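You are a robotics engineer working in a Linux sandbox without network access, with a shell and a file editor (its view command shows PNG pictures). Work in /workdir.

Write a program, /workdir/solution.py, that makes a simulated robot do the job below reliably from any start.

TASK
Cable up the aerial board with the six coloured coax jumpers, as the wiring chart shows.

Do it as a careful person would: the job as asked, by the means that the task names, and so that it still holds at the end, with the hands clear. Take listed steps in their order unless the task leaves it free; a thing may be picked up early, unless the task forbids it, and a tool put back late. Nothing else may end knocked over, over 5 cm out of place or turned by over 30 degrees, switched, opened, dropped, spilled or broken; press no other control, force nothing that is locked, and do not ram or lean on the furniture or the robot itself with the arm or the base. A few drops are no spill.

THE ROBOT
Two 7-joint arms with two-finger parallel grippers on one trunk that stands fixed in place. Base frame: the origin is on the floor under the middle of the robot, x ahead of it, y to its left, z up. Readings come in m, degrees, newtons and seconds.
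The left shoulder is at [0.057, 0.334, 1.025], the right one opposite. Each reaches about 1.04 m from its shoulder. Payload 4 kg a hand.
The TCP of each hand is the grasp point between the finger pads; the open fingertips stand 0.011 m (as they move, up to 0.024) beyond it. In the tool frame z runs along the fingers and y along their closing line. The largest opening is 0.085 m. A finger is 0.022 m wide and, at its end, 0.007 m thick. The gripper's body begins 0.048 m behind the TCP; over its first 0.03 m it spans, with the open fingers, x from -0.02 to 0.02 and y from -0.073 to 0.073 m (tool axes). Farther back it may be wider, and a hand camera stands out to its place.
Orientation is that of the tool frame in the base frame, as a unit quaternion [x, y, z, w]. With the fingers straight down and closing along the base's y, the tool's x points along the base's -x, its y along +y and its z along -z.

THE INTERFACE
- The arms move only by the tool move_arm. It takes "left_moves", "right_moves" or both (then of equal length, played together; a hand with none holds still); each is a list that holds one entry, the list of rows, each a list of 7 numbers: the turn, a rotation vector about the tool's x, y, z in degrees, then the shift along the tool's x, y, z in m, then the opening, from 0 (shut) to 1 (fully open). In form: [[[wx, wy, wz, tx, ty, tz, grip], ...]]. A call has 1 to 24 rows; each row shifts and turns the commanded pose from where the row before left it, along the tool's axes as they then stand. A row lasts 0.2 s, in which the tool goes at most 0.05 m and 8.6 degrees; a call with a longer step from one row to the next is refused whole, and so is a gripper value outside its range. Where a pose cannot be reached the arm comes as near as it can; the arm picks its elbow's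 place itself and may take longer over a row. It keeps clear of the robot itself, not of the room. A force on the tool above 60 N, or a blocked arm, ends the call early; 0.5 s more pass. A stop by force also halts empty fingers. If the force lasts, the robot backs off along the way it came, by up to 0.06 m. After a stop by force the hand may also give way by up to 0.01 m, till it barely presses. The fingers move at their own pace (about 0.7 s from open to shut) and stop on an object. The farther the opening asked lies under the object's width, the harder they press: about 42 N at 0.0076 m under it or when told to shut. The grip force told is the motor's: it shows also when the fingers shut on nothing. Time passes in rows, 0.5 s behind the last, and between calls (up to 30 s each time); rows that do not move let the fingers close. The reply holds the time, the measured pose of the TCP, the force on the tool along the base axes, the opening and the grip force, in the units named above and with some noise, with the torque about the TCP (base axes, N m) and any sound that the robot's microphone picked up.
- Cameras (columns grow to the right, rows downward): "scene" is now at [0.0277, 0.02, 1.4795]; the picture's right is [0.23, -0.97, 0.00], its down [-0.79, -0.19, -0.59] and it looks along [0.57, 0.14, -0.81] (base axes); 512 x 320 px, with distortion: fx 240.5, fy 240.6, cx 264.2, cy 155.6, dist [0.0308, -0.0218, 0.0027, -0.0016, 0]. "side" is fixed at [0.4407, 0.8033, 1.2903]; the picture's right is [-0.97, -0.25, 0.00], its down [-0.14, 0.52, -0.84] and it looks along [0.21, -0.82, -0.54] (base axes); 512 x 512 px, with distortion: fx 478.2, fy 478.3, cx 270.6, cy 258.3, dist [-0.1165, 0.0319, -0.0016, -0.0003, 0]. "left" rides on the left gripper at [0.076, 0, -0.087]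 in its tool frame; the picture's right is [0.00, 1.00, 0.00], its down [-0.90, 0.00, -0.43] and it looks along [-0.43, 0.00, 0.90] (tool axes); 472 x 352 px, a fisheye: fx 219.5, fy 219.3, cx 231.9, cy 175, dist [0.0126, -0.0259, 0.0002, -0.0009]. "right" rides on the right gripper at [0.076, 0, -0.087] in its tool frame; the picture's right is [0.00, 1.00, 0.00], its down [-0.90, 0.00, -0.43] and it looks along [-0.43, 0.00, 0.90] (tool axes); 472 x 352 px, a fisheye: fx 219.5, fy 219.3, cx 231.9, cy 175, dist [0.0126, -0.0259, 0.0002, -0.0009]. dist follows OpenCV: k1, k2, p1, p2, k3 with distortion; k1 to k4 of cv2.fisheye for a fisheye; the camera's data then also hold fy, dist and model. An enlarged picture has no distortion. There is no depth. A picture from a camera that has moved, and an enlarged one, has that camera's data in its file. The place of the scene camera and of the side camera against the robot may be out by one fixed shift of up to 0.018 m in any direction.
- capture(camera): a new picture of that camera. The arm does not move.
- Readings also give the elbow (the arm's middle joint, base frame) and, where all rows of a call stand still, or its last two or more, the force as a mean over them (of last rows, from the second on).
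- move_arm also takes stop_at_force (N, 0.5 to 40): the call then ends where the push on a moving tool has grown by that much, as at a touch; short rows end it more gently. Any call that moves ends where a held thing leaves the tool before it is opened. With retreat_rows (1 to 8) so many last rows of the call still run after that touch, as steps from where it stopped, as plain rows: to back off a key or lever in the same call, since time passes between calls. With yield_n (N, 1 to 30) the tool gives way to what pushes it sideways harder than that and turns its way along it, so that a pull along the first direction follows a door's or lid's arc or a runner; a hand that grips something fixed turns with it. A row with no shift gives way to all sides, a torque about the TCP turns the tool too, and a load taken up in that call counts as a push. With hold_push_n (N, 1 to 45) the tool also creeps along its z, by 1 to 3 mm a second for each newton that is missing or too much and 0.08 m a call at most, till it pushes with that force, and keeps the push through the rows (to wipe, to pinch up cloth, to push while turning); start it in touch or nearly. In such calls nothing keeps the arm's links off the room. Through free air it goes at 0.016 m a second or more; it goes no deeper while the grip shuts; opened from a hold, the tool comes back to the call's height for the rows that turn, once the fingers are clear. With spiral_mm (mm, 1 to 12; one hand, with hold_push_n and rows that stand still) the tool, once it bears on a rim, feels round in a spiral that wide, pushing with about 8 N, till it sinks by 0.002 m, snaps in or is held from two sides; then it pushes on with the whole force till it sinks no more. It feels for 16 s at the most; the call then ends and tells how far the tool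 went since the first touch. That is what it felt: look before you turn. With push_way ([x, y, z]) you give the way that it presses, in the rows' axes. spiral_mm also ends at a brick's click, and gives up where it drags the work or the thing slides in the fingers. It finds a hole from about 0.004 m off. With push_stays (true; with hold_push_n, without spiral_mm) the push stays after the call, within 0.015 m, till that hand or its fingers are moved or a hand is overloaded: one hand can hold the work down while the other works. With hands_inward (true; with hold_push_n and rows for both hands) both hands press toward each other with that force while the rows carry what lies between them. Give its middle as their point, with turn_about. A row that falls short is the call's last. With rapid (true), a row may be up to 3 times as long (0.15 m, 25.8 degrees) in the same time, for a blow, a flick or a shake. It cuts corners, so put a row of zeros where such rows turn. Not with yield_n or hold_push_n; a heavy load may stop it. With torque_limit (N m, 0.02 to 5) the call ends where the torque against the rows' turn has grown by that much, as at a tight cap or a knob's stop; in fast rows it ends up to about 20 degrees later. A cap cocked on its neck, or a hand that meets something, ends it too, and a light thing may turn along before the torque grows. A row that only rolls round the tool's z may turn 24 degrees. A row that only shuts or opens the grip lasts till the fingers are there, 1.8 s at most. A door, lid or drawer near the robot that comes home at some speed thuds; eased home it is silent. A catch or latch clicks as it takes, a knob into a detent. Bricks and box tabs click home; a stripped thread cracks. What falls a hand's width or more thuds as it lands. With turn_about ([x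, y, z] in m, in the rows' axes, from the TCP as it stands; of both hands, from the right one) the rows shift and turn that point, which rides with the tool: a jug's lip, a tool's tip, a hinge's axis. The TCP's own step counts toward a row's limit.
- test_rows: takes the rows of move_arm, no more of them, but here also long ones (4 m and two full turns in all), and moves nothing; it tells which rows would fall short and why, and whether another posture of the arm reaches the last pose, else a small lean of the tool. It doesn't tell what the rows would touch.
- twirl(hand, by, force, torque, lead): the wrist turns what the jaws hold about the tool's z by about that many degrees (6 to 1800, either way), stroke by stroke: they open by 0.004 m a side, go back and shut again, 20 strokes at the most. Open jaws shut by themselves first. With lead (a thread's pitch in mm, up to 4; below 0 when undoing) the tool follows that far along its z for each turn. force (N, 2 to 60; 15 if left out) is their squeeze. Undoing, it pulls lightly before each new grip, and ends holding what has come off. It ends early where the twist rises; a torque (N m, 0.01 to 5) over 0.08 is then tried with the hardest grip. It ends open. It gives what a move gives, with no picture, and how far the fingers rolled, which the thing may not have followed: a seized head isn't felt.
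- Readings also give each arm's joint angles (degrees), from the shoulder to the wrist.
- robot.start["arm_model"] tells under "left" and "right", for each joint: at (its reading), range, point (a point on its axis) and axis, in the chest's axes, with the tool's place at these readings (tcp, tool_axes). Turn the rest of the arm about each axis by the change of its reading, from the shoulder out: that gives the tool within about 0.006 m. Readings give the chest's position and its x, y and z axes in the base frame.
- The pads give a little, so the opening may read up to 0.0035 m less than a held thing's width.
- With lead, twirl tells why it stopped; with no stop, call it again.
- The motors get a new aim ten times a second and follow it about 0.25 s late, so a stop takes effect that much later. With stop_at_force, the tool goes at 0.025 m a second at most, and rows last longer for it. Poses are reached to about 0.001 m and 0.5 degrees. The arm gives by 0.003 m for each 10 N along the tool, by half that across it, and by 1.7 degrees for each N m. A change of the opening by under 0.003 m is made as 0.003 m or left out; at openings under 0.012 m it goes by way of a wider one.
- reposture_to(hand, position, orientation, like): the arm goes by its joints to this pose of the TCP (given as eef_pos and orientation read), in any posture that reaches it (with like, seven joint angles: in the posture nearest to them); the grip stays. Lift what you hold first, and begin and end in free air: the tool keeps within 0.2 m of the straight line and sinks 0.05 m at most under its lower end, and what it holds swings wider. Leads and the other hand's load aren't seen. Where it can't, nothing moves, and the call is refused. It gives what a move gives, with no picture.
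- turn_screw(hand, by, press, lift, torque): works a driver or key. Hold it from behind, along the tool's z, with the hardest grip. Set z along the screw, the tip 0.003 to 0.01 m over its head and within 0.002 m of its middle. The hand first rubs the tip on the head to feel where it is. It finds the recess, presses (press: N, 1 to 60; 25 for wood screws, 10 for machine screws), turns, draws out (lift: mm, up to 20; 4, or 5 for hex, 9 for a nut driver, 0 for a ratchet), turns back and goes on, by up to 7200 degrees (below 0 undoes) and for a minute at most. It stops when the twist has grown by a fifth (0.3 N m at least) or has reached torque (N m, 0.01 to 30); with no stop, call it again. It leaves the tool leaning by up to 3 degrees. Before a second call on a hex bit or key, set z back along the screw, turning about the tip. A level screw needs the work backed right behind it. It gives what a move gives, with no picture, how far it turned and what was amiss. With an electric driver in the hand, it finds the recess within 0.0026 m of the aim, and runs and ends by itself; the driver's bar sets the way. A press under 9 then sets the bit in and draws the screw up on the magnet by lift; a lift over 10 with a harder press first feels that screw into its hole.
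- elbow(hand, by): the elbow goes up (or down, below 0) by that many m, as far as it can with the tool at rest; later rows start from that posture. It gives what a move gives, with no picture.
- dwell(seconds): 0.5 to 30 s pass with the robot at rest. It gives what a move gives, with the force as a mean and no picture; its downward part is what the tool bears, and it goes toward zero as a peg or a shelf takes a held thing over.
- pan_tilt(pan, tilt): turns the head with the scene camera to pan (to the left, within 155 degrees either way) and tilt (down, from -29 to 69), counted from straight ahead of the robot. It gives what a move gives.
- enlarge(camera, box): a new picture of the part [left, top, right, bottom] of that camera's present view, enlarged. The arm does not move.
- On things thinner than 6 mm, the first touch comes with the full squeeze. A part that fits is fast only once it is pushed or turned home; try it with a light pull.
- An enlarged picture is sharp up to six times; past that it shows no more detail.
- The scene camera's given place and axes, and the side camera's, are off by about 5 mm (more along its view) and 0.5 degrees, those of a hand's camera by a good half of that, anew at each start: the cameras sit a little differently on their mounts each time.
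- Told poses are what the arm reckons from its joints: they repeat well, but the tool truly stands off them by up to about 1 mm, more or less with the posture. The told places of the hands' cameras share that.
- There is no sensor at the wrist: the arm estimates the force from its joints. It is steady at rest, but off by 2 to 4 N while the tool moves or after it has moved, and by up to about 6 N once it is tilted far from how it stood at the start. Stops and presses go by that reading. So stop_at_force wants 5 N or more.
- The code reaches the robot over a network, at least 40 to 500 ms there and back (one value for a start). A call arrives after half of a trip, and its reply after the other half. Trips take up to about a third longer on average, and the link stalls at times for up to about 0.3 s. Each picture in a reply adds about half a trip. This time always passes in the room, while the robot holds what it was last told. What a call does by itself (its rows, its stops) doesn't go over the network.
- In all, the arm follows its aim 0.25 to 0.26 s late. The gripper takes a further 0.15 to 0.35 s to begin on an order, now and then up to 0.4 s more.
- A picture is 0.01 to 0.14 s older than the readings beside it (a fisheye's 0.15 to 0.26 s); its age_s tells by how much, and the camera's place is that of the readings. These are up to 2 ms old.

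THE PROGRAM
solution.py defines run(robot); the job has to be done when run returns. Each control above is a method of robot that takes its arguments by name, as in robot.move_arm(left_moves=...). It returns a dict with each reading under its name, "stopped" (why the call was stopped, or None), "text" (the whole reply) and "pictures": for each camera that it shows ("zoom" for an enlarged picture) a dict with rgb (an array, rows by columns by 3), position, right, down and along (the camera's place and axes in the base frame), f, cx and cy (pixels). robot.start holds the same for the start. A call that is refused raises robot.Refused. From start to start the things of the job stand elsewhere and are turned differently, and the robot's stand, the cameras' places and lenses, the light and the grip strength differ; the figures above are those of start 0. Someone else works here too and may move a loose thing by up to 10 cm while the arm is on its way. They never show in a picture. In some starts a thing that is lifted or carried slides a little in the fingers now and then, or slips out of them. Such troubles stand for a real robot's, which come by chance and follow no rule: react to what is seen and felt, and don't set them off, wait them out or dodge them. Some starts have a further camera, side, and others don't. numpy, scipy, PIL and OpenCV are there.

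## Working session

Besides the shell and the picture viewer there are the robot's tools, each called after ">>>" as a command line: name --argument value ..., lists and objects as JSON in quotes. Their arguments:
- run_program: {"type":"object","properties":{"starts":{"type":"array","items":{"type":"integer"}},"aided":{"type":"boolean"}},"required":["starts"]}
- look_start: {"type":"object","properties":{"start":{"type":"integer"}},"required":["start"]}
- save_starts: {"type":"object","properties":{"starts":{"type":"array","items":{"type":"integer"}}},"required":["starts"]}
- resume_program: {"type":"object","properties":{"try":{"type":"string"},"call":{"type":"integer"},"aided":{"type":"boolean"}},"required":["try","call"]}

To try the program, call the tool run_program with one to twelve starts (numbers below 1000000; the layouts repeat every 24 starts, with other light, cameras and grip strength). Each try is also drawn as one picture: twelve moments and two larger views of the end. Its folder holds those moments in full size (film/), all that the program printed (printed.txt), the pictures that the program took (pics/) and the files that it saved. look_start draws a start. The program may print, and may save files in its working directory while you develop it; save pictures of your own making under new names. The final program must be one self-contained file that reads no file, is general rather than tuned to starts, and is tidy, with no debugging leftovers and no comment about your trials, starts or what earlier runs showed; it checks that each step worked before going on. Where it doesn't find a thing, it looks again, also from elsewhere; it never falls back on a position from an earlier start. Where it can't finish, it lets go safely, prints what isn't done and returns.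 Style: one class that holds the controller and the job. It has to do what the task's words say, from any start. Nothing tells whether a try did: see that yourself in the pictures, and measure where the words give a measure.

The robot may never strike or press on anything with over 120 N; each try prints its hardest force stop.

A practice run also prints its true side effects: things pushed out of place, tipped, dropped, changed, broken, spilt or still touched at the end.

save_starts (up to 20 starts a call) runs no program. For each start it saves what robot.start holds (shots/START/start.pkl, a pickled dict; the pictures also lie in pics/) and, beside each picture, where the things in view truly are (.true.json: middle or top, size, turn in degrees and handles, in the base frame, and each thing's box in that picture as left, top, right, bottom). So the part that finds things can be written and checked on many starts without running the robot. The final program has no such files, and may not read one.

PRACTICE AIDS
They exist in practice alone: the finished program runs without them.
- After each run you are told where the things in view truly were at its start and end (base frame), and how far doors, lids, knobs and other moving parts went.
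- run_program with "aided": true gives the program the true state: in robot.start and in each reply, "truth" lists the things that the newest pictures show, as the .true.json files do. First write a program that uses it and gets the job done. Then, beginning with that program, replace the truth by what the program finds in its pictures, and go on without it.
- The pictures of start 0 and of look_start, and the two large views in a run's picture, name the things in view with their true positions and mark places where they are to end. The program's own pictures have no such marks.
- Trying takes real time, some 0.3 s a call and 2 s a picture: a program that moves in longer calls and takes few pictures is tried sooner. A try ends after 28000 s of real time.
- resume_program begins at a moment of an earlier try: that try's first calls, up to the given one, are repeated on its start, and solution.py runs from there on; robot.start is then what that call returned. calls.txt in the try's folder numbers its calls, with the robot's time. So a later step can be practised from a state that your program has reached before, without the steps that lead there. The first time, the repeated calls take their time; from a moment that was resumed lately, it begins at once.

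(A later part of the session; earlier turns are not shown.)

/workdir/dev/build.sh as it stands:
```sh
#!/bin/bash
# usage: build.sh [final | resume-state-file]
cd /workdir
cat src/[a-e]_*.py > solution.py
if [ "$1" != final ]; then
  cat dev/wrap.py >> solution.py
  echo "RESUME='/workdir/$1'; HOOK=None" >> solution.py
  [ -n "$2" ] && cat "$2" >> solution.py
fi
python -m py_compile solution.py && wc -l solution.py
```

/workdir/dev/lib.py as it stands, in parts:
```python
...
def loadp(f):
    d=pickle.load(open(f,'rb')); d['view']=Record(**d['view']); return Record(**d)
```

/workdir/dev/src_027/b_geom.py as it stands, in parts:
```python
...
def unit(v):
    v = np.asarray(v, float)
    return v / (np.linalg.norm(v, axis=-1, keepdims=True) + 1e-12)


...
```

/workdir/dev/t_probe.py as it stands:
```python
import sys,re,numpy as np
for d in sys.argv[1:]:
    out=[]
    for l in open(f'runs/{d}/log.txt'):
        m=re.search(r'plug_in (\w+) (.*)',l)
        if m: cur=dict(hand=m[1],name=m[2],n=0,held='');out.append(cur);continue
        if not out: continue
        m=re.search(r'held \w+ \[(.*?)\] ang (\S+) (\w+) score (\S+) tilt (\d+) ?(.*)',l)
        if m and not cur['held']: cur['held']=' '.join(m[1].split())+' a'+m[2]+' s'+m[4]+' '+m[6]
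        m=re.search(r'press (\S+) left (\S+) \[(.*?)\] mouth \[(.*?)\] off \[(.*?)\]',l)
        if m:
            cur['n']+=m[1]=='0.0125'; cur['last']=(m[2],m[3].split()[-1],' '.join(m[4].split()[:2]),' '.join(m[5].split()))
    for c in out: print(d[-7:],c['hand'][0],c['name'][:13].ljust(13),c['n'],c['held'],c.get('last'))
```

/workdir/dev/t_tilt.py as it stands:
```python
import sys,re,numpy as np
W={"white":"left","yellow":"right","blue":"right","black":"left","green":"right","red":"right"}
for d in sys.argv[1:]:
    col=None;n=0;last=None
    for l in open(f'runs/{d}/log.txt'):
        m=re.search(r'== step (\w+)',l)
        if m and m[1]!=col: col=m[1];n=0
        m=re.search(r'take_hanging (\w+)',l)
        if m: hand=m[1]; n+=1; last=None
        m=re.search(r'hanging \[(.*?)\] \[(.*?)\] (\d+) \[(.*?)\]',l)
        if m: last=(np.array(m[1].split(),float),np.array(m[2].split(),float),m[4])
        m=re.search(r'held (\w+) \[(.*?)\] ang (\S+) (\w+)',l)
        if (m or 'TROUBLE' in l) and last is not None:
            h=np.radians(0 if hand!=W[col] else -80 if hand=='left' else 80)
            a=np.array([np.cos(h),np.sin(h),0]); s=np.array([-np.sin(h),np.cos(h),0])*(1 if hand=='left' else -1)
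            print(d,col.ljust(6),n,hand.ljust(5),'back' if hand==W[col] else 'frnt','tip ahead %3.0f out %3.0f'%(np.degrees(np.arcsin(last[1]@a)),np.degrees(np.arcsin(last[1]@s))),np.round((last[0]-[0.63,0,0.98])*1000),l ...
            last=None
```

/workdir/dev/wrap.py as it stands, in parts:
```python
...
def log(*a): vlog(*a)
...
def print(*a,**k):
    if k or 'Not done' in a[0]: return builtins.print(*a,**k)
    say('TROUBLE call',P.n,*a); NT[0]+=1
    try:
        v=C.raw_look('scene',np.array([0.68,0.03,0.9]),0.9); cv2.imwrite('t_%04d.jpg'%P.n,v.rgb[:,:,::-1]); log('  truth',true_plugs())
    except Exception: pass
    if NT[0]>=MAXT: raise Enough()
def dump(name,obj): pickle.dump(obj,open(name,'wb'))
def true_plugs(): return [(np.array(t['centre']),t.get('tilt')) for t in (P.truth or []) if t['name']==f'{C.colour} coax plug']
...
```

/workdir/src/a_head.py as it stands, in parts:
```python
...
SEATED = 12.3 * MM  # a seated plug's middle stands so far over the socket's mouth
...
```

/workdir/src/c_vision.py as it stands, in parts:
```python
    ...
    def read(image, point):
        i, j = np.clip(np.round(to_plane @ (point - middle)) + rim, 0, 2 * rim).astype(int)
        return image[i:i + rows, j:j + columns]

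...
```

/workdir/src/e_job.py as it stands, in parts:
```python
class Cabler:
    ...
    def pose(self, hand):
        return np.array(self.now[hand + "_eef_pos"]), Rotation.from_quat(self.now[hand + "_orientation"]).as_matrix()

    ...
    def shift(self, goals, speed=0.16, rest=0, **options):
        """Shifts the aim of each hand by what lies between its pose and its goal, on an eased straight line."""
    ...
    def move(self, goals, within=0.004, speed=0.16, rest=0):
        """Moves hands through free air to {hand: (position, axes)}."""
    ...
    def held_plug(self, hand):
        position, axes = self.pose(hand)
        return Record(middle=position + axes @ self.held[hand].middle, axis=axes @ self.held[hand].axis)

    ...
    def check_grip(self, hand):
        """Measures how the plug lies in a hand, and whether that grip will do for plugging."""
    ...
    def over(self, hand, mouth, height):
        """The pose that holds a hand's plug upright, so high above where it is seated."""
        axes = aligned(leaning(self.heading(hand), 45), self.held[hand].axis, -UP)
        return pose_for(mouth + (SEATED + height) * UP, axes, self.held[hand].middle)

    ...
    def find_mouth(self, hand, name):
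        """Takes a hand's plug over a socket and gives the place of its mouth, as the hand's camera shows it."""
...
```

```bash
cd /workdir; python dev/t_probe.py 030_start5 030_start11 030_start8 | cut -c1-150; python dev/t_tilt.py 030_start5 030_start11 030_start8 | cut -c5-120
```

```text
_start5 l AMPLIFIER IN  0 3.3 1.4 26.7 a46.5 s0.20 err [2.3 2.1 1. ] tilt 4 None
_start5 l AMPLIFIER IN  0 5.6 0.7 27. a45.2 s0.16 err [1.4 3.3 1.2] tilt 7 None
_start5 l AMPLIFIER IN  7 6.1 -0.5 22.8 a46.3 s0.32 err [-1.4  2.   2. ] tilt 2 ('3.1', '37.9', '0.2 -0.2', '0. -2.8')
_start5 l AMPLIFIER IN  2 7.4 -0.7 18.1 a50.6 s0.35 err [-0.5  1.8  2. ] tilt 4 ('1.0', '25.5', '-0.2 -0.2', '-0.7 2.9')
_start5 r FILTER OUT    2 5.8 -1. 18. a46.6 s0.36 err [-2.4 -0.8  1.3] tilt 7 ('1.4', '21.3', '-0.2 -0.6', '-2.4 -0.4')
_start5 r AMPLIFIER OUT 1 5.7 -0.9 19.3 a48.9 s0.52 err [-0.1 -2.4  0.9] tilt 0 ('0.7', '17.8', '0.2 0.6', '0.3 -0.8')
_start5 l SPLITTER IN   2 4.9 -2.1 19.9 a48.5 s0.47 err [-0.8 -2.6  1.5] tilt 2 ('0.9', '26.4', '1. -0.8', '-2.1 0.1')
_start5 r FLATS 1       1 5.3 -0.8 19.8 a48.4 s0.54 err [ 0.5 -2.4  0.8] tilt 1 ('0.9', '19.6', '0.4 0.6', '0.1 -0.9')
_start5 l SPLITTER B    2 4.5 -1.9 20.3 a48.6 s0.45 err [-1.4 -2.3  0.7] tilt 2 ('1.2', '24.3', '1. -0.8', '-1.7 0.2')
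_start5 l FEED AERIAL   2 6.8 -0.7 19.8 a48.5 s0.55 err [-0.9  0.2  1.3] tilt 1 ('1.5', '11.9', '0.2 -0.4', '-0.7 2.3')
_start5 r FILTER IN     2 6.6 -2.3 17.8 a50.2 s0.51 err [-3.4 -2.3  0.7] tilt 1 ('1.0', '20.8', '-0.4 -0.6', '-2.4 -0.6')
_start5 r FLATS 2       1 5.3 -0.6 20.2 a49.0 s0.51  ('0.9', '20.1', '-0. 0.2', '0.1 -1.3')
_start5 l SPLITTER C    7 5.3 -2.3 20.9 a48.1 s0.51  ('-5.8', '22.6', '0.4 -0.8', '1.3 -2.8')
_start5 r FLATS 2       1 3.7 -0.8 18.5 a49.0 s0.53  ('0.9', '20.6', '0.2 -0.', '0. -1.6')
_start5 l SPLITTER C    1 6.9 -2.1 20.3 a47.8 s0.45  ('0.9', '24.2', '0.8 -1.', '-1. 0.')
_start5 r FLATS 3       2 5.6 -0.7 19.5 a49.8 s0.43 err [-0.5 -2.8  1.4] tilt 1 ('0.6', '21.5', '0. 0.6', '-0.1 -2.4')
_start5 l SPLITTER A    1 6.8 -1.9 21.6 a46.9 s0.39 err [-0.7 -2.6  1.1] tilt 2 ('0.7', '24.5', '0.6 -1.', '-0.8 0.4')
start11 l AMPLIFIER IN  2 5.3 -1. 18. a47.9 s0.40 err [-0.6  1.8  3.4] tilt 4 ('1.4', '24.0', '0.4 0.2', '-0.5 2.6')
start11 r FILTER OUT    2 6.9 -0.2 17.3 a50.2 s0.52 err [-4.4 -0.1  2.7] tilt 1 ('0.9', '22.9', '-1.4 1.2', '-2. 0.1')
start11 r AMPLIFIER OUT 2 5.1 0.5 19.5 a50.9 s0.52 err [-1.  -3.3  2.6] tilt 1 ('0.8', '22.8', '-0. -0.2', '-0.3 -1.4')
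start11 l SPLITTER IN   7 5.6 -1.7 19.6 a48.4 s0.44 err [-3.8 -2.6  1.6] tilt 1 ('-6.8', '23.3', '-1.2 -1.2', '-0.2 -1.9')
start11 r AMPLIFIER OUT 1 6.3 0.9 17.9 a36.4 s0.45 err [-1.6 -2.1  3.2] tilt 2 ('1.6', '24.5', '-0. 0.6', '-0.2 -0.6')
start11 l SPLITTER IN   1 5.9 -2.1 19.5 a48.4 s0.37 err [-2.6 -2.6  2. ] tilt 1 ('0.4', '23.2', '-1.2 -1.2', '-0.6 -0.5')
start11 r FLATS 1       1 5.5 0.7 21.3 a48.0 s0.48 err [-1.1 -2.7  2.1] tilt 4 ('0.8', '24.6', '0. 0.2', '-0.1 -0.9')
start11 l SPLITTER B    2 7.4 -1.9 19.1 a48.0 s0.39 err [-2.7 -2.8  2.2] tilt 1 ('0.6', '18.5', '-0.4 -1.', '-1.4 -0.4')
start11 l FEED AERIAL   2 6.4 -1.3 18.6 a49.2 s0.59 err [-1.2  2.   2.9] tilt 3 ('1.4', '25.3', '0.6 0.2', '-0.6 2.2')
start11 r FILTER IN     4 7.5 -0.2 15.2 a51.5 s0.52 err [-5.6 -0.2  3.1] tilt 1 ('1.5', '25.0', '-1.4 1.2', '-5. 0.2')
start11 r FLATS 2       1 3.7 0.7 19.8 a49.0 s0.51  ('0.5', '25.7', '0.4 0.2', '-0.5 -1.5')
start11 l SPLITTER C    1 5.4 -1.7 20.1 a47.1 s0.53  ('1.0', '19.4', '-0.6 -1.2', '-0.4 -0.2')
start11 r FLATS 3       1 5.6 0.9 22.6 a48.2 s0.44 err [-1.3 -2.3  2.8] tilt 2 ('0.9', '25.0', '-0. -0.4', '0.2 0.')
start11 l SPLITTER A    1 6.3 -2. 19.4 a48.7 s0.46 err [-2.8 -2.7  2.8] tilt 2 ('0.2', '29.8', '-0.8 -1.4', '1.3 -0.2')
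_start8 l AMPLIFIER IN  7 4.9 -0.5 18.8 a49.1 s0.39 err [-1.1  1.7  2.8] tilt 1 ('0.6', '25.5', '0.2 0.2', '0.3 0.7')
_start8 r FILTER OUT    2 6.1 0.5 17.8 a51.8 s0.47 err [-3.6  1.1  2.2] tilt 1 ('0.0', '18.7', '-1.6 1.', '0.3 0.3')
_start8 r AMPLIFIER OUT 1 5.1 0.8 20.1 a48.3 s0.50 err [-1.4 -1.2  2.4] tilt 2 ('0.7', '21.8', '-0.2 -0.', '0. -0.5')
_start8 l SPLITTER IN   7 6.4 -0.9 18.3 a48.3 s0.60 err [-3.4 -1.5  3.1] tilt 1 ('-5.5', '24.4', '-1.6 -1.6', '4.4 -1.5')
_start8 r AMPLIFIER OUT 2 4.6 0.9 18.4 a47.4 s0.48 err [-1.  -1.6  2.8] tilt 1 ('0.7', '18.9', '-0.4 -0.', '0.2 -1.5')
_start8 l SPLITTER IN   1 7. -1.2 18. a48.9 s0.50 err [-3.8 -1.7  3.3] tilt 2 ('0.9', '25.0', '-1.4 -1.8', '-0.2 -0.3')
start5 white  1 right frnt tip ahead   8 out   2 [-22.  -6. -11.] 0.5  0.43 (' 7.9 -1.3 13.9', '42.1', 'True')
start5 white  2 left  back tip ahead -26 out  -9 [-17.  10.  13.] 0.54 0.52 ('-1.   0.8 26. ', '46.7', 'False')
start5 white  3 left  back tip ahead -22 out -18 [-32.   8.  -1.] 0.45 0.23 (' 3.3  0.1 26.9', '46.5', 'False')
start5 white  4 left  back tip ahead -26 out -11 [-23.  11.   6.] 0.5  0.39 (' 3.1  0.3 26.3', '45.6', 'True')
start5 white  5 left  back tip ahead  21 out -26 [-42.  11.  15.] 0.35 0.23 (' 4.8  0.3 28. ', '51.0', 'True')
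start5 white  6 left  back tip ahead -23 out -16 [-24.  17.   3.] 0.53 0.46 (' 6.  -0.5 24.4', '46.8', 'True')
start5 white  7 left  back tip ahead -22 out -16 [-22.  21.  -3.] 0.56 0.52 (' 7.1 -0.7 16.6', '48.6', 'True')
start5 yellow 1 right back tip ahead   4 out -10 [ 5. 25.  1.] 0.6 0.6 (' 5.6 -0.7 19.3', '49.2', 'True')
start5 yellow 2 left  frnt tip ahead  -4 out  -3 [-34. -17.  21.] 0.63 0.66 (' 5.  -1.8 20.2', '47.6', 'True')
start5 blue   1 right back tip ahead  -8 out  -4 [ 14. -20.  -4.] 0.56 0.47 (' 5.8 -0.7 19.6', '49.3', 'True')
start5 blue   2 left  frnt tip ahead -12 out   2 [ -8.   5. -17.] 0.64 0.56 (' 4.6 -2.2 20.8', '49.3', 'True')
start5 black  1 right frnt tip ahead  -5 out  -9 [-28.  -9.   7.] 0.64 0.6  (' 6.6 -1.8 18.1', '49.4', 'True')
start5 black  2 left  back tip ahead  -8 out -21 [-2. 26. -0.] 0.54 0.74 (' 6.7 -0.6 19.8', '48.4', 'True')
start5 green  1 left  frnt tip ahead  -8 out  -7 [-17.  10.   1.] 0.64 0.66 (' 5.4 -2.  20.9', '50.1', 'True')
start5 green  2 right back tip ahead -11 out  -7 [  1. -19. -13.] 0.6 0.6 (' 5.3 -1.  20.2', '48.4', 'True')
start5 green  3 left  frnt tip ahead   4 out  -3 [-36.   4.  -7.] 0.63 0.69 (' 6.8 -1.9 20.3', '50.1', 'True')
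start5 red    1 left  frnt tip ahead   6 out  -7 [15.  3. -5.] 0.61 0.56 (' 6.3 -2.  21.9', '46.7', 'True')
start5 red    2 right back tip ahead -12 out  -6 [-27. -25.  17.] 0.64 0.66 (' 5.8 -0.9 19.7', '49.6', 'True')
start11 white  1 left  back tip ahead -10 out  -3 [ 9. 18.  8.] 0.56 0.37 (' 4.8 -1.  18.4', '47.1', 'True')
start11 white  2 right frnt tip ahead -12 out   2 [ -9.  -1. -12.] 0.38 0.56 (' 7.6 -0.3 16.8', '51.4', 'True')
start11 yellow 1 right back tip ahead  -8 out  -7 [  9. -17.  -7.] 0.66 0.7  (' 5.2  1.1 19.8', '51.1', 'True')
start11 yellow 2 left  frnt tip ahead -11 out   3 [-14.   6. -15.] 0.56 0.67 (' 7.2 -1.8 18.2', '52.2', 'True')
start11 yellow 3 left  frnt tip ahead   2 out  -3 [-26.  -9. -13.] 0.61 0.61 (' 6.5 -1.6 19. ', '48.9', 'True')
start11 blue   1 left  frnt tip ahead   5 out  -7 [-52. -30.  17.] 0.59 0.59 (' 8.  -1.8 19.5', '47.4', 'True')
start11 blue   2 right back tip ahead   7 out -33 [-10. -10.  19.] 0.62 0.67 (' 6.4  0.3 20.8', '51.7', 'True')
start11 black  1 right frnt tip ahead   6 out  -8 [12. -5.  0.] 0.59 0.48 (' 6.2 -0.6 17. ', '47.5', 'True')
start11 black  2 left  back tip ahead -13 out  -8 [-26.  26.  19.] 0.59 0.58 (' 6.1 -1.1 19. ', '48.1', 'True')
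start11 green  1 left  frnt tip ahead  -8 out  -8 [-24.   8.   3.] 0.62 0.68 (' 6.  -1.9 20. ', '47.9', 'True')
start11 green  2 right back tip ahead -10 out -18 [ -1. -24.  -6.] 0.57 0.65 (' 3.8  0.6 19.3', '48.2', 'True')
start11 red    1 left  frnt tip ahead  -5 out  -9 [-27.   2.   4.] 0.64 0.72 (' 6.1 -2.  19.4', '47.2', 'True')
start11 red    2 right back tip ahead  -6 out -22 [ -6. -26.  -4.] 0.62 0.67 (' 6.2  1.  21.8', '49.3', 'True')
start8 white  1 left  back tip ahead   5 out -11 [ 10. -12.  -2.] 0.35 0.54 (' 5.  -1.  18.7', '48.3', 'True')
start8 white  2 right frnt tip ahead  -2 out   3 [-29.  12.  21.] 0.39 0.54 (' 6.2  0.3 17.8', '52.4', 'True')
start8 yellow 1 right back tip ahead   3 out  -9 [ 7. 24.  2.] 0.67 0.62 (' 5.1  1.2 20.2', '48.7', 'True')
start8 yellow 2 left  frnt tip ahead  -4 out  -4 [-33. -24.  21.] 0.59 0.58 (' 6.5 -1.  18.1', '49.0', 'True')
start8 yellow 3 left  frnt tip ahead  14 out   1 [-25. -24.  20.] 0.53 0.44 (' 7.4 -0.6 17.6', '50.6', 'True')
```

```bash
cd /workdir && f(){ awk -v a=$2 -v b=$3 '$1>=a && $1<=b' runs/$1/log.txt | grep "press\|held\|!\|TROUB\|truth" | sed 's/mouth.*off/off/; s/ at .*//' | cut -c1-130; echo; }; f 030_start11 225 271; f 030_start8 218 263; f 030_start5 690 736; f 030_start5 183 234;  f 030_start8 110 160
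```

```text
228 340   press 0.0125 left 8.6 [-4.3, 2.5, 10.5] off [-1.3 -0.1]
229 341   press 0.005 left 8.5 [-7.1, 4.8, 18.1] off [-1.3 -0.3]
234 347   press 0.0125 left 6.3 [-1.6, 2.1, 6.8] off [ 4.2 -0.3]
235 348   press 0.005 left 6.2 [-3.8, 3.7, 13.3] off [ 4.2 -0.3]
236 349   press 0.011 left 5.6 [-8.5, 6.8, 26.2] off [ 4.3 -0.2]
237 350   press 0.004 left 4.9 [-9.3, 7.6, 31.5] off [ 4.7 -0.4]
238 351   press 0.004 left 4.4 [-10.8, 8.5, 35.2] off [ 5.1 -0.4]
243 357   press 0.0125 left 8.3 [-4.1, 1.8, 10.6] off [-4.7  0.5]
244 358   press 0.005 left 8.4 [-7.0, 3.7, 17.6] off [-4.9  0.4]
249 364   press 0.0125 left 5.9 [-0.3, 0.5, 6.5] off [ 6.4 -0.3]
250 365   press 0.005 left 5.4 [-2.7, 2.0, 12.6] off [ 6.1 -0.3]
251 366   press 0.011 left 5.3 [-9.8, 6.1, 28.1] off [ 6.1 -0.2]
252 367   press 0.004 left 4.9 [-9.5, 6.5, 30.6] off [ 6.6 -0.3]
253 368   press 0.004 left 2.6 [-6.3, 6.5, 32.3] off [ 9.7 -0.3]
256 373   press 0.0125 left 6.0 [-4.0, 2.1, 8.8] off [0.5 2.1]
257 374   press 0.005 left 5.9 [-6.2, 3.7, 15.5] off [0.3 2.2]
258 375   press 0.011 left 2.8 [-2.1, 3.3, 23.7] off [4.7 2.2]
259 376   press 0.004 left 0.7 [0.6, 2.4, 25.2] off [7.4 2.1]
260 377   press 0.004 left -1.0 [2.3, 2.5, 26.6] off [8.7 2. ]
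264 382   press 0.0125 left 0.4 [-1.5, 0.5, 0.5] off [ 0.1 -1.9]
265 384   press 0.005 left -4.6 [-1.6, 0.9, 0.1] off [ 0.1 -1.7]
266 385   press 0.011 left -6.7 [-6.2, 3.6, 12.4] off [-0.2 -1.8]
267 386   press 0.004 left -6.8 [-7.6, 5.1, 17.6] off [-0.2 -1.9]
268 387   press 0.004 left -6.8 [-10.3, 6.5, 23.3] off [-0.2 -1.9]
269 389 TROUBLE call 269 yellow jumper: the plug did not click into SPLITTER IN
270 389   truth [(array([ 0.709, -0.043,  0.803]), 0), (array([ 0.627, -0.047,  0.822]), 52)]

221 332   held left [ 6.4 -0.9 18.3] ang 48.3 True score 0.60 tilt 1 err [-3.4 -1.5  3.1] tilt 1
225 336   press 0.0125 left 9.8 [-3.7, 1.1, 14.2] off [0.2 0.3]
230 341   press 0.0125 left 9.5 [-1.8, 0.7, 13.0] off [-1.9 -1. ]
235 346   press 0.0125 left 10.0 [-4.2, 2.1, 15.0] off [2.4 0. ]
240 352   press 0.0125 left 9.6 [-4.7, 0.6, 14.5] off [-4.  -0.7]
245 357   press 0.0125 left 9.9 [-5.1, 0.7, 14.0] off [ 5.1 -0.4]
249 361   press 0.0125 left 6.9 [1.2, -2.5, 9.3] off [1.5 0.8]
250 362   press 0.005 left 5.6 [-0.5, -0.9, 14.5] off [1.8 0.5]
251 364   press 0.011 left 0.5 [-1.8, -0.5, 21.7] off [2.5 0.5]
252 365   press 0.004 left 0.2 [-3.1, 0.5, 27.2] off [2.6 0.4]
253 366   press 0.004 left -6.1 [-1.3, 0.5, 24.9] off [3.2 0.3]
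256 370   press 0.0125 left 0.9 [0.6, -0.4, 0.5] off [-0.2 -2.5]
257 371   press 0.005 left -0.8 [-0.8, 1.0, 5.2] off [-0.  -2.5]
258 372   press 0.011 left -0.9 [-6.9, 5.2, 22.1] off [ 0.1 -2.5]
259 374   press 0.004 left -2.7 [-5.4, 4.3, 25.4] off [ 1.6 -2. ]
260 374   press 0.004 left -5.5 [-1.8, 3.9, 24.4] off [ 4.4 -1.5]
261 377 TROUBLE call 261 yellow jumper: the plug did not click into SPLITTER IN
262 377   truth [(array([ 0.601, -0.003,  0.83 ]), 23), (array([0.679, 0.008, 0.803]), 1)]

690 1162   press 0.0125 left 8.0 [-7.3, 3.3, 9.7] off [-1.2 -0.3]
691 1164   press 0.005 left 8.0 [-8.1, 4.6, 15.6] off [-1.3 -0.3]
696 1170   press 0.0125 left 6.2 [-4.7, 1.9, 7.8] off [ 2.8 -0.2]
697 1171   press 0.005 left 5.9 [-7.2, 3.7, 14.6] off [ 2.7 -0.2]
698 1172   press 0.011 left 4.7 [-13.6, 7.2, 28.0] off [ 2.5 -0.5]
699 1173   press 0.004 left 4.5 [-14.1, 7.8, 31.6] off [ 2.7 -0.6]
700 1175   press 0.004 left 4.2 [-16.1, 9.0, 36.4] off [ 3.4 -0.7]
705 1182   press 0.0125 left 7.9 [-6.9, 4.1, 11.0] off [-3.7 -0.4]
706 1183   press 0.005 left 8.0 [-9.2, 5.4, 17.0] off [-3.6 -0.5]
711 1190   press 0.0125 left 5.6 [-6.8, 2.5, 8.2] off [ 4.3 -0.6]
712 1191   press 0.005 left 5.3 [-8.3, 4.2, 13.8] off [ 4.2 -0.6]
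713 1192   press 0.011 left 5.2 [-13.8, 8.3, 27.9] off [ 4.3 -0.5]
714 1193   press 0.004 left 4.7 [-13.7, 8.9, 32.3] off [ 5.1 -0.7]
715 1194   press 0.004 left 2.5 [-9.8, 7.8, 33.3] off [ 8.  -0.4]
720 1202   press 0.0125 left 5.9 [-7.1, 4.6, 9.9] off [-0.1  1.8]
721 1203   press 0.005 left 5.8 [-8.8, 5.7, 16.2] off [-0.2  1.7]
722 1204   press 0.011 left 3.5 [-8.7, 6.6, 25.0] off [3.3 1.9]
723 1205   press 0.004 left 0.9 [-3.7, 4.8, 24.9] off [6.4 2. ]
724 1206   press 0.004 left -1.3 [-2.0, 4.4, 25.4] off [8.6 1.9]
729 1214   press 0.0125 left 0.4 [-3.6, 3.3, 1.3] off [ 0.7 -2.4]
730 1215   press 0.005 left -4.7 [-4.3, 2.6, 1.3] off [ 0.7 -2.2]
731 1216   press 0.011 left -5.8 [-9.0, 4.5, 12.8] off [ 0.9 -2.7]
732 1218   press 0.004 left -5.8 [-10.9, 6.1, 18.0] off [ 1.1 -2.8]
733 1219   press 0.004 left -5.8 [-11.4, 6.8, 22.6] off [ 1.3 -2.8]
734 1221 TROUBLE call 734 green jumper: the plug did not click into SPLITTER C
735 1221   truth []

184 312   held left [ 6.  -0.5 24.4] ang 46.8 True score 0.41 tilt 18 err [-0.2  0.1  1.5] tilt 19
191 324   held left [ 6.1 -0.5 22.8] ang 46.3 True score 0.32 tilt 0 err [-1.4  2.   2. ] tilt 2
195 329   press 0.0125 left 11.4 [-8.1, 3.9, 14.8] off [ 0.9 -0.7]
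200 335   press 0.0125 left 7.3 [-6.8, 2.8, 11.3] off [-0.3  2.1]
201 336   press 0.005 left 6.3 [-8.2, 3.1, 16.6] off [-0.2  1.2]
202 337   press 0.011 left 4.6 [-10.7, 4.3, 27.9] off [ 0.1 -0.2]
203 339   press 0.004 left 3.8 [-12.5, 4.6, 32.1] off [ 0.3 -0.6]
204 340   press 0.004 left 2.7 [-14.1, 4.3, 37.1] off [ 0.3 -1. ]
209 347   press 0.0125 left 9.3 [-4.9, 1.9, 12.8] off [ 1.  -2.1]
212 351   press 0.0125 left 8.9 [-5.6, 2.9, 12.5] off [-0.4  3.6]
213 352   press 0.005 left 8.9 [-7.7, 3.5, 19.2] off [-0.2  3.1]
218 358   press 0.0125 left 9.3 [-7.4, 3.5, 14.9] off [ 0.8 -4.3]
223 364   press 0.0125 left 9.1 [-7.4, 3.8, 12.9] off [2.5 0.5]
227 370   press 0.0125 left 6.6 [-3.4, 2.1, 9.4] off [-0.7 -0.5]
228 371   press 0.005 left 5.5 [-5.8, 3.5, 15.8] off [-0.9 -0.5]
229 372   press 0.011 left 4.3 [-9.2, 5.0, 28.4] off [-0.4 -1.6]
230 373   press 0.004 left 3.6 [-10.4, 5.1, 34.2] off [-0.4 -2.3]
231 374   press 0.004 left 3.1 [-11.6, 4.8, 37.9] off [ 0.  -2.8]
232 377 TROUBLE call 232 white jumper: the plug did not click into AMPLIFIER IN
233 377   truth [(array([0.699, 0.14 , 0.817]), 14), (array([0.586, 0.162, 0.9  ]), 5)]

111 177   press 0.0125 left 9.7 [-2.5, -0.3, 13.7] off [-0.8  4.3]
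116 182   press 0.0125 left 9.7 [-3.8, 3.2, 14.9] off [ 1.  -4.1]
121 188   press 0.0125 left 9.7 [-4.4, 3.2, 15.1] off [2.3 1.1]
124 191   press 0.0125 left 7.0 [0.1, 1.1, 10.3] off [-0.1  0.3]
125 192   press 0.005 left 5.1 [-1.7, 2.6, 15.2] off [-0.3  0.5]
126 194   ! move_arm None |  | ['heard: snap']
126 194   press 0.011 left 0.6 [-4.2, 4.5, 25.5] off [0.3 0.7]
135 203   held right [ 6.1  0.5 17.8] ang 51.8 True score 0.47 tilt 1 err [-3.6  1.1  2.2] tilt 1
139 208   press 0.0125 left 9.7 [-5.1, -1.8, 10.7] off [1.4 0.6]
142 211   press 0.0125 left 9.0 [-4.0, -1.5, 9.0] off [-1.   0.1]
143 212   press 0.005 left 5.3 [-3.3, -2.7, 11.4] off [0.1 0.5]
144 213   ! move_arm None |  | ['heard: snap']
144 213   press 0.011 left 0.0 [-4.5, -3.1, 18.7] off [0.3 0.3]
```

```bash
cd /workdir && grep -l "spiral" runs/*/solution.py dev/*.py; grep -h "spiral" runs/*/solution.py dev/*.py | sort | uniq -c | cut -c1-220; grep -l "hold_push" runs/*/solution.py; for r in $(grep -l "spiral" runs/*/solution.py); do echo $r; tail -c 1500 $(dirname $r)/printed.txt; done
```

```text
runs/016_start4/solution.py
      1         C.now=C.robot.move_arm(right_moves=[[[0]*7]*2],hold_push_n=25,spiral_mm=5,push_way=(R.T@-UP).tolist())
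runs/010_start0/solution.py
runs/016_start4/solution.py
runs/016_start4/solution.py
 pose is now the measured one
(3, 0) dt 17.5 None None [-2.5, -4.2, 12.2] [-2.8325  2.5592  7.7846] [(array([ 0.702, -0.021,  0.804]), 0), (array([ 0.618, -0.056,  0.812]), 1)]
 , tilt: [-0.1, 47.1]
(-3, 0) dt 11.4 stopped in row 2 (right hand): it sank and bears again, or is held from two sides; the commanded pose is now the measured one snap [0.2, 0.9, 4.7] [1.2159 0.2489 0.1512] [(array([ 0.702, -0.02 ,  0.804]), 0), (array([ 0.624, -0.058,  0.803]), 2)]
 , tilt: [-0.1, 47.1]
heard: snap
stopped in row 2 (right hand): it sank and bears again, or is held from two sides; the commanded pose is now the measured one
(0, 3) dt 6.3 stopped in row 2 (right hand): it sank and bears again, or is held from two sides; the commanded pose is now the measured one snap [0.6, 1.0, 4.7] [-1.0699  0.1768  0.8741] [(array([ 0.702, -0.02 ,  0.804]), 0), (array([ 0.623, -0.058,  0.804]), 3)]
 , tilt: [-0.1, 47.1]
heard: snap
stopped in row 2 (right hand): it sank and bears again, or is held from two sides; the commanded pose is now the measured one
(2, -2) dt 12.3 stopped in row 2 (right hand): it sank and bears again, or is held from two sides; the commanded pose is now the measured one None [-0.6, 1.1, 2.9] [  4.082  -14.1234   1.107 ] [(array([ 0.702, -0.02 ,  0.804]), 0), (array([ 0.628, -0.072,  0.804]), 0)]
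 , tilt: [-0.1, 47.1]
stopped in row 2 (right hand): it sank and bears again, or is held from two sides; the commanded pose is now the measured one
end: calls 140 clock 291.3 seated 1
```

```bash
cd /workdir && f(){ awk -v a=$2 -v b=$3 '$1>=a && $1<=b' runs/$1/log.txt | grep "press\|held\|!\|TROUB\|truth\|move" | sed 's/mouth.*off/off/; s/ at .*//' | cut -c1-130; echo; }; f 030_start11 214 228; f 030_start5 676 690;  f 030_start8 96 111 | grep -v " move"
```

```text
214 325    move left 5 [0.6172, -0.0448, 0.846] [ 41.  50. -15.  98. 103.  47.  45.] [-0.8, 0.2, 1.0] 0.0135
215 325   held left [ 5.6 -1.7 19.6] ang 48.4 True score 0.44 tilt 4 err [-3.8 -2.6  1.6] tilt 1
216 326    move left 2 [0.6167, -0.0462, 0.8359] [ 39.  51. -16.  96.  98.  44.  51.] [-1.3, 1.2, 0.4] 0.0135
217 327    move left 1 [0.6168, -0.046, 0.8353] [ 39.  51. -16.  96.  98.  44.  51.] [-1.2, 1.3, 0.2] 0.0135
218 328    move left 1 [0.6166, -0.0448, 0.8348] [ 39.  51. -16.  96.  98.  44.  50.] [-1.0, 0.7, -0.2] 0.0135
219 329    move left 4 [0.6163, -0.0457, 0.8289] [ 40.  51. -15.  96. 100.  45.  49.] [-4.3, 2.8, 9.6] 0.0135
219 329   press 0.0125 left 7.0 [-4.3, 2.8, 9.6] off [-0.1 -0.1]
220 330    move left 2 [0.6171, -0.0453, 0.8272] [ 40.  52. -15.  96. 100.  45.  48.] [-4.4, 3.0, 12.9] 0.0135
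220 330   press 0.005 left 5.4 [-4.4, 3.0, 12.9] off [0.8 0.3]
221 331    move left 3 [0.6184, -0.0457, 0.8262] [ 40.  52. -15.  96. 102.  45.  47.] [-8.1, 4.9, 25.6] 0.0135
221 331   press 0.011 left 4.5 [-8.1, 4.9, 25.6] off [ 2.2 -0. ]
222 332    move left 2 [0.6188, -0.0456, 0.8257] [ 40.  52. -14.  96. 102.  45.  46.] [-8.6, 5.8, 30.3] 0.0135
222 332   press 0.004 left 4.1 [-8.6, 5.8, 30.3] off [2.8 0.1]
223 333    move left 2 [0.6189, -0.0458, 0.8254] [ 40.  52. -14.  96. 102.  46.  46.] [-10.7, 6.8, 35.5] 0.0135
223 333   press 0.004 left 3.8 [-10.7, 6.8, 35.5] off [ 2.9 -0.1]
224 336    move left 10 [0.6171, -0.045, 0.8345] [ 39.  51. -15.  96.  98.  44.  51.] [-2.1, 1.0, -1.9] 0.0135
225 337    move left 1 [0.6148, -0.0465, 0.8348] [ 40.  51. -15.  96.  98.  44.  51.] [-1.2, 1.2, -1.2] 0.0135
226 338    move left 1 [0.6143, -0.0448, 0.8355] [ 40.  50. -15.  97.  99.  44.  49.] [-1.1, -0.1, -0.5] 0.0135
227 339    move left 1 [0.6144, -0.0456, 0.8342] [ 40.  51. -15.  96.  98.  44.  51.] [-1.1, 0.4, -0.8] 0.0135
228 340    move left 4 [0.6152, -0.0458, 0.8305] [ 40.  51. -15.  96.  99.  44.  49.] [-4.3, 2.5, 10.5] 0.0135
228 340   press 0.0125 left 8.6 [-4.3, 2.5, 10.5] off [-1.3 -0.1]

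677 1146    move left 5 [0.6113, -0.0668, 0.8453] [ 42.  52. -16.  93.  95.  49.  53.] [-5.5, 1.6, 0.7] 0.014
678 1146   held left [ 5.3 -2.3 20.9] ang 48.1 True score 0.51 tilt 2 
679 1148    move left 2 [0.6116, -0.0659, 0.8345] [ 41.  52. -17.  92.  94.  47.  54.] [-5.2, 1.4, 0.8] 0.014
680 1148    move left 1 [0.6118, -0.0664, 0.834] [ 41.  52. -17.  92.  94.  47.  55.] [-4.8, 0.8, 0.9] 0.014
681 1150    move left 4 [0.6113, -0.0663, 0.8286] [ 42.  53. -16.  92.  95.  48.  53.] [-8.3, 3.5, 9.8] 0.014
681 1150   press 0.0125 left 7.6 [-8.3, 3.5, 9.8] off [-0.3 -0.1]
682 1151    move left 2 [0.6114, -0.0664, 0.8268] [ 42.  53. -16.  92.  95.  48.  53.] [-11.0, 4.6, 14.6] 0.014
682 1151   press 0.005 left 5.8 [-11.0, 4.6, 14.6] off [-0.2 -0.2]
683 1153    move left 3 [0.613, -0.0665, 0.8246] [ 42.  54. -16.  92.  96.  48.  51.] [-11.8, 5.6, 25.2] 0.0135
683 1153   press 0.011 left 3.8 [-11.8, 5.6, 25.2] off [ 1.7 -0.3]
684 1154    move left 2 [0.6132, -0.0665, 0.8241] [ 42.  54. -16.  92.  97.  48.  50.] [-12.1, 6.3, 29.0] 0.0135
684 1154   press 0.004 left 3.3 [-12.1, 6.3, 29.0] off [ 2.  -0.4]
685 1155    move left 2 [0.6137, -0.0665, 0.824] [ 42.  54. -16.  92.  97.  48.  50.] [-14.9, 8.1, 34.8] 0.0135
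685 1155   press 0.004 left 3.3 [-14.9, 8.1, 34.8] off [ 2.6 -0.3]
686 1158    move left 10 [0.6131, -0.0661, 0.8338] [ 41.  52. -17.  92.  93.  47.  55.] [-5.0, 0.0, -0.3] 0.0135
687 1159    move left 1 [0.6094, -0.0664, 0.8351] [ 41.  52. -17.  92.  93.  47.  55.] [-4.5, 1.0, -0.3] 0.0135
688 1160    move left 1 [0.609, -0.0665, 0.8328] [ 41.  52. -17.  92.  94.  47.  54.] [-4.1, 0.6, -0.2] 0.0135
689 1161    move left 1 [0.6094, -0.0661, 0.8352] [ 41.  52. -17.  92.  93.  47.  55.] [-4.8, 1.3, -0.4] 0.0135
690 1162    move left 4 [0.6104, -0.0664, 0.8291] [ 42.  53. -16.  92.  94.  47.  53.] [-7.3, 3.3, 9.7] 0.0135
690 1162   press 0.0125 left 8.0 [-7.3, 3.3, 9.7] off [-1.2 -0.3]

96 161   held left [ 4.9 -0.5 18.8] ang 49.1 True score 0.39 tilt 1 err [-1.1  1.7  2.8] tilt 1
98 164   press 0.0125 left 9.9 [-4.2, 2.9, 15.3] off [0.5 0. ]
101 167   press 0.0125 left 9.6 [-5.1, 2.2, 15.4] off [-0.4  3. ]
106 172   press 0.0125 left 10.0 [-3.4, 1.4, 14.4] off [ 0.9 -2.4]
111 177   press 0.0125 left 9.7 [-2.5, -0.3, 13.7] off [-0.8  4.3]
```

```bash
cd /workdir && ls runs/030_start11/s_*.pkl | tr '\n' ' '; cat > dev/h3.py <<'E'
def HOOK(C):
    hand='left'; name='SPLITTER IN'; D=[]
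    mouth=C.find_mouth(hand,name)
    C.move({hand: C.over(hand, mouth, 0.025)}, speed=0.08, rest=2); C.check_grip(hand)
    def rec(tag,aim):
        p,R=C.pose(hand); F=np.array(C.now[hand+'_force']); T=np.array(C.now[hand+'_wrist_torque'])
        D.append((tag,aim,p,R,F,T,np.array(C.now[hand+'_joint angles'])))
        log('  rec',tag,'defl',np.round((p-aim[0])*1000,1),np.round(np.degrees(Rotation.from_matrix(R@aim[1].T).as_rotvec()),2),'F',F,'T',T,'h %.1f'%((C.held_plug(hand).middle[2]-mouth[2]-SEATED)*1000),[t for t in true_plugs() if t[0][0]<0.67])
    for off in ([-0.004,0,0],):
        C.move({hand: C.over(hand, mouth+off, 0.013)}, 0.0007, speed=0.05,rest=3)
        aim=list(C.pose(hand)); rec('free',aim)
        def go(d):
            p,R=C.pose(hand); C.shift({hand:(p+np.array(d),R)},speed=0.02,rest=3); aim[0]=aim[0]+d; rec(str(d),tuple(aim))
        for d in ([0,0,-0.006],[0,0,-0.005],[0,0,-0.005],[-0.002,0,0],[-0.002,0,0],[0,0.002,0],[0,0.002,0],[0,0,-0.005],[0.002,-0.002,0.005],[0.002,-0.002,0.005],[0,0,0.011]): go(np.array(d))
    dump('rec.pkl',D)
E
dev/build.sh runs/030_start11/s_0211.pkl dev/h3.py; grep "== step yellow" runs/030_start11/log.txt
```

```text
runs/030_start11/s_0040.pkl runs/030_start11/s_0056.pkl runs/030_start11/s_0081.pkl runs/030_start11/s_0086.pkl runs/030_start11/s_0098.pkl runs/030_start11/s_0120.pkl runs/030_start11/s_0140.pkl runs/030_start11/s_0160.pkl runs/030_start11/s_0173.pkl runs/030_start11/s_0178.pkl runs/030_start11/s_0190.pkl runs/030_start11/s_0211.pkl runs/030_start11/s_0275.pkl runs/030_start11/s_0286.pkl runs/030_start11/s_0291.pkl runs/030_start11/s_0303.pkl runs/030_start11/s_0321.pkl runs/030_start11/s_0336.pkl runs/030_start11/s_0356.pkl runs/030_start11/s_0371.pkl runs/030_start11/s_0376.pkl runs/030_start11/s_0388.pkl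 runs/030_start11/s_0406.pkl runs/030_start11/s_0424.pkl runs/030_start11/s_0444.pkl runs/030_start11/s_0458.pkl runs/030_start11/s_0463.pkl runs/030_start11/s_0475.pkl runs/030_start11/s_0498.pkl runs/030_start11/s_0523.pkl runs/030_start11/s_0548.pkl runs/030_start11/s_0565.pkl runs/030_start11/s_0581.pkl runs/030_start11/s_0586.pkl runs/030_start11/s_0598.pkl runs/030_start11/s_0616.pkl runs/030_start11/s_0629.pkl runs/030_start11/s_0649.pkl runs/030_start11/s_0663.pkl runs/030_start11/s_0668.pkl runs/030_start11/s_0680.pkl runs/030_start11/s_0698.pkl 1468 solution.py
140 208 == step yellow {'left': None, 'right': None} 2
160 248 == step yellow {'left': False, 'right': None} 2
173 272 == step yellow {'left': False, 'right': True} 2
178 281 == step yellow {'left': None, 'right': True} 2
190 295 == step yellow {'left': True, 'right': True} 2
211 321 == step yellow {'left': True, 'right': None} 3
275 396 == step yellow {'left': False, 'right': None} 3
286 418 == step yellow {'left': False, 'right': True} 2
291 427 == step yellow {'left': None, 'right': True} 2
303 440 == step yellow {'left': True, 'right': True} 2
321 462 == step yellow {'left': True, 'right': None} 3
```

>>> resume_program --try "030_start11" --call 211 --aided true

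```text
start 11: the program ran to its end; ended at 347 s after 18 calls; force stops 0; side effects: yellow jumper b is still touched; picture: runs/031_start11/film.png
truly, at the start (base frame, m): black coax jumper middle [0.531, 0.256, 0.742]; black coax plug middle [0.619, 0.239, 0.747], turned 64.0 degrees; black coax plug middle [0.598, 0.196, 0.747], turned 64.0 degrees; white coax jumper middle [0.935, -0.152, 0.75]; white coax plug middle [0.921, -0.233, 0.748], turned 170.0 degrees; white coax plug middle [0.868, -0.201, 0.747], turned 116.0 degrees; yellow coax jumper middle [0.935, 0.277, 0.743]; yellow coax plug middle [0.869, 0.217, 0.747], turned -65.0 degrees; yellow coax plug middle [0.847, 0.259, 0.747], turned -65.0 degrees; red coax jumper middle [0.506, -0.298, 0.737]; red coax plug middle [0.594, -0.293, 0.747], turned 78.0 degrees; red coax plug middle [0.584, -0.34, 0.747], turned 68.0 degrees; blue coax jumper middle [0.859, -0.073, 0.743]; blue coax plug middle [0.864, 0.016, 0.747], turned 128.0 degrees; blue coax plug middle [0.903, 0.002, 0.747], turned -17.0 degrees; green coax jumper middle [0.804, -0.289, 0.743]
truly, at the end (base frame, m): black coax jumper middle [0.531, 0.256, 0.742]; black coax plug middle [0.619, 0.239, 0.747], turned 64.0 degrees; black coax plug middle [0.598, 0.196, 0.747], turned 64.0 degrees; white coax jumper middle [0.677, -0.004, 0.823]; white coax plug middle [0.709, 0.016, 0.803], turned 54.0 degrees; white coax plug middle [0.63, 0.037, 0.803], turned -78.0 degrees; yellow coax jumper middle [0.677, -0.007, 0.848]; yellow coax plug middle [0.709, -0.043, 0.803], turned 138.0 degrees; yellow coax plug middle [0.629, -0.045, 0.816], turned -112.0 degrees; red coax jumper middle [0.506, -0.298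, 0.737]; red coax plug middle [0.594, -0.293, 0.747], turned 78.0 degrees; red coax plug middle [0.584, -0.34, 0.747], turned 68.0 degrees; blue coax jumper middle [0.859, -0.073, 0.743]; blue coax plug middle [0.864, 0.016, 0.747], turned 128.0 degrees; blue coax plug middle [0.903, 0.002, 0.747], turned -17.0 degrees; green coax jumper middle [0.804, -0.289, 0.743]
end: calls 229 clock 346.7 seated 3
```

```bash
cd /workdir && grep "rec\|held\|!" runs/031_start11/log.txt | cut -c1-220
```

```text
215 325   held left [ 6.1 -1.8 18.9] ang 50.1 True score 0.42 tilt 2 err [-3.9 -2.8  2.8] tilt 1
218 330   rec free defl [0. 0. 0.] [0. 0. 0.] F [-0.6  0.8 -0.4] T [ 0.01  0.17 -0.08] h 13.3 [(array([ 0.628, -0.045,  0.816]), 2)]
219 331   rec [ 0.     0.    -0.006] defl [ 0.4 -0.3  1.7] [-0.   -0.26  0.  ] F [1.3 0.8 3.1] T [-0.08  0.11 -0.12] h 9.0 [(array([ 0.629, -0.045,  0.811]), 2)]
220 333   rec [ 0.     0.    -0.005] defl [ 0.4 -0.3  5. ] [-0.05 -0.51  0.1 ] F [-0.6  1.2  7.4] T [0.01 0.15 0.01] h 7.4 [(array([ 0.629, -0.045,  0.81 ]), 2)]
221 334   rec [ 0.     0.    -0.005] defl [ 0.  -0.4  8.1] [-0.1  -0.77  0.21] F [-2.6  2.1 12.5] T [0.08 0.15 0.  ] h 5.5 [(array([ 0.629, -0.045,  0.808]), 2)]
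222 336   rec [-0.002  0.     0.   ] defl [ 1.8 -0.4  8. ] [-0.21 -1.02  0.16] F [ 0.7  1.  11.7] T [ 0.05  0.05 -0.03] h 5.5 [(array([ 0.628, -0.045,  0.808]), 2)]
223 337   rec [-0.002  0.     0.   ] defl [ 3.7 -0.3  8. ] [-0.21 -1.13  0.16] F [ 2.7  0.3 11. ] T [ 0.   -0.01 -0.03] h 5.5 [(array([ 0.628, -0.045,  0.808]), 3)]
224 339   rec [0.    0.002 0.   ] defl [ 3.3 -1.9  8. ] [-0.47 -1.13 -0.09] F [ 3.7 -1.9 10.4] T [-0.06  0.   -0.04] h 5.5 [(array([ 0.628, -0.045,  0.808]), 3)]
225 340   rec [0.    0.002 0.   ] defl [ 2.5 -3.6  7.9] [-0.63 -1.12 -0.29] F [ 5.2 -4.8  8.1] T [-0.11 -0.1  -0.07] h 5.4 [(array([ 0.627, -0.044,  0.808]), 5)]
226 342   rec [ 0.     0.    -0.005] defl [ 2.3 -3.6 12.7] [-0.68 -1.38 -0.18] F [ 1.5 -3.  14.9] T [-0.03 -0.12 -0.03] h 5.2 [(array([ 0.627, -0.044,  0.808]), 6)]
227 343   rec [ 0.002 -0.002  0.005] defl [ 0.7 -1.9  7.8] [-0.26 -0.77  0.01] F [ 0.  -1.5 10.1] T [0.05 0.   0.01] h 5.2 [(array([ 0.628, -0.045,  0.807]), 5)]
228 345   rec [ 0.002 -0.002  0.005] defl [-0.8  0.   2.8] [-0.   -0.26  0.  ] F [-0.6  0.7  4.8] T [ 0.08  0.11 -0.03] h 5.1 [(array([ 0.628, -0.045,  0.808]), 4)]
229 347   rec [0.    0.    0.011] defl [ 0.1 -0.4  0.1] [0. 0. 0.] F [-1.3  0.8 -1.8] T [-0.02 -0.16 -0.13] h 13.4 [(array([ 0.629, -0.045,  0.816]), 4)]
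```

```bash
cd /workdir && cat > dev/t_held2.py <<'E'
exec(open('/workdir/dev/lib.py').read())
import re
S=unit([-0.556,0,0.831])
for run in sys.argv[1:]:
    R={'left':[],'right':[]}; prior={}
    for l in open(f'runs/{run}/log.txt'):
        if 'take_hanging' in l or 'unplug' in l: st='take' if 'take' in l else 'un'
        if 'plug_in' in l: st='plug'
        m=re.match(r'(\d+) \d+   held (\w+) \[(.*?)\] ang (\S+)',l)
        if m:
            v=loadp(f'runs/{run}/v_{int(m[1]):04d}.pkl'); h=m[2]; pos,ax=v.pose[h]; mono=np.array(m[3].split(),float)
            if st!='plug': prior[h]=(v.held[h]['middle']*1000,mono,np.degrees(np.arctan2(v.held[h]['axis'][0],v.held[h]['axis'][2])))
            if v.truth and st=='plug':
                c,tilt=min(v.truth,key=lambda x:np.linalg.norm(x[0]-v.point)); t=ax.T@(c-pos)*1000
                if np.linalg.norm(c-v.point)<0.01: R[h].append(((prior[h][0]-t)@S,(prior[h][1]-t)@S,(mono-t)@S,t@S,prior[h][2],float(m[4])))
    for h in R:
        r=np.array(R[h]); print(run,h,len(r),'stereo,mono1,mono2,true,ang0,ang2 mean',r.mean(0).round(1),'sd',r.std(0).round(1))
E
python dev/t_held2.py 027_start6 030_start5 030_start11 030_start8; grep board runs/030_start*/log.txt | grep -v carry | sed 's/array//g' | awk 'NR%2==0' | cut -c1-230
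```

```text
027_start6 left 5 stereo,mono1,mono2,true,ang0,ang2 mean [-3.  -2.8 -3.2 17.1 45.6 50.9] sd [0.6 0.8 1.3 0.6 2.  1.2]
027_start6 right 5 stereo,mono1,mono2,true,ang0,ang2 mean [-2.  -3.5 -2.3 16.2 46.8 50.9] sd [0.4 1.5 1.4 0.5 1.1 1.4]
030_start5 left 8 stereo,mono1,mono2,true,ang0,ang2 mean [-2.8 -1.4 -1.7 16.8 50.8 47.6] sd [3.5 0.8 0.8 3.5 1.8 1.6]
030_start5 right 5 stereo,mono1,mono2,true,ang0,ang2 mean [-1.1 -3.8 -2.8 15.3 50.  48.8] sd [0.6 1.8 0.4 0.7 0.6 1.3]
030_start11 left 6 stereo,mono1,mono2,true,ang0,ang2 mean [-1.4 -3.2 -3.  15.4 49.7 48.4] sd [0.9 1.3 0.5 0.9 0.9 0.4]
030_start11 right 6 stereo,mono1,mono2,true,ang0,ang2 mean [-2.1 -4.  -3.9 16.2 48.7 47.5] sd [1.7 0.7 1.1 1.5 2.  5.1]
030_start8 left 3 stereo,mono1,mono2,true,ang0,ang2 mean [-1.1 -3.8 -3.5 15.4 49.4 48.8] sd [0.4 1.  0.9 0.2 0.6 0.3]
030_start8 right 3 stereo,mono1,mono2,true,ang0,ang2 mean [-1.1 -2.4 -2.4 15.1 47.7 49.2] sd [0.4 0.9 0.9 0.2 2.2 1.9]
runs/030_start11/log.txt:38 68 board [ 0.6287 -0.0462  0.7925 -0.3978] {'scene': ([ -3.3,   5.4, -14.1,  -0.6,  -5.3,   2.9]), 'left': ([-0.5, -0.2, -3.3, -2.3,  3.6,  0.9]), 'right': ([ 1.6,  3.6, -5.3, -1.9, -1.8, -1.8])}
runs/030_start5/log.txt:38 78 board [0.6211 0.0788 0.7909 0.8971] {'scene': ([ 4.8,  9.6, -2.7,  8.2, -2.5, -3.1]), 'left': ([-2.4, -1.7, -3.9, -3.5,  5.2,  1. ]), 'right': ([-2.1,  1.4, -5.7, -0.8,  4.6,  3.9])}
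runs/030_start8/log.txt:38 73 board [ 0.5992 -0.0008  0.7925  5.0549] {'scene': ([-6.5,  6.5,  3.8, -1.7, -9.5, -5.2]), 'left': ([-2. ,  2.8,  3.5,  2.4,  1.4, -4.8]), 'right': ([ 0.5,  2.2, -6.4, -1.4, -0.7,  5.3])}
```

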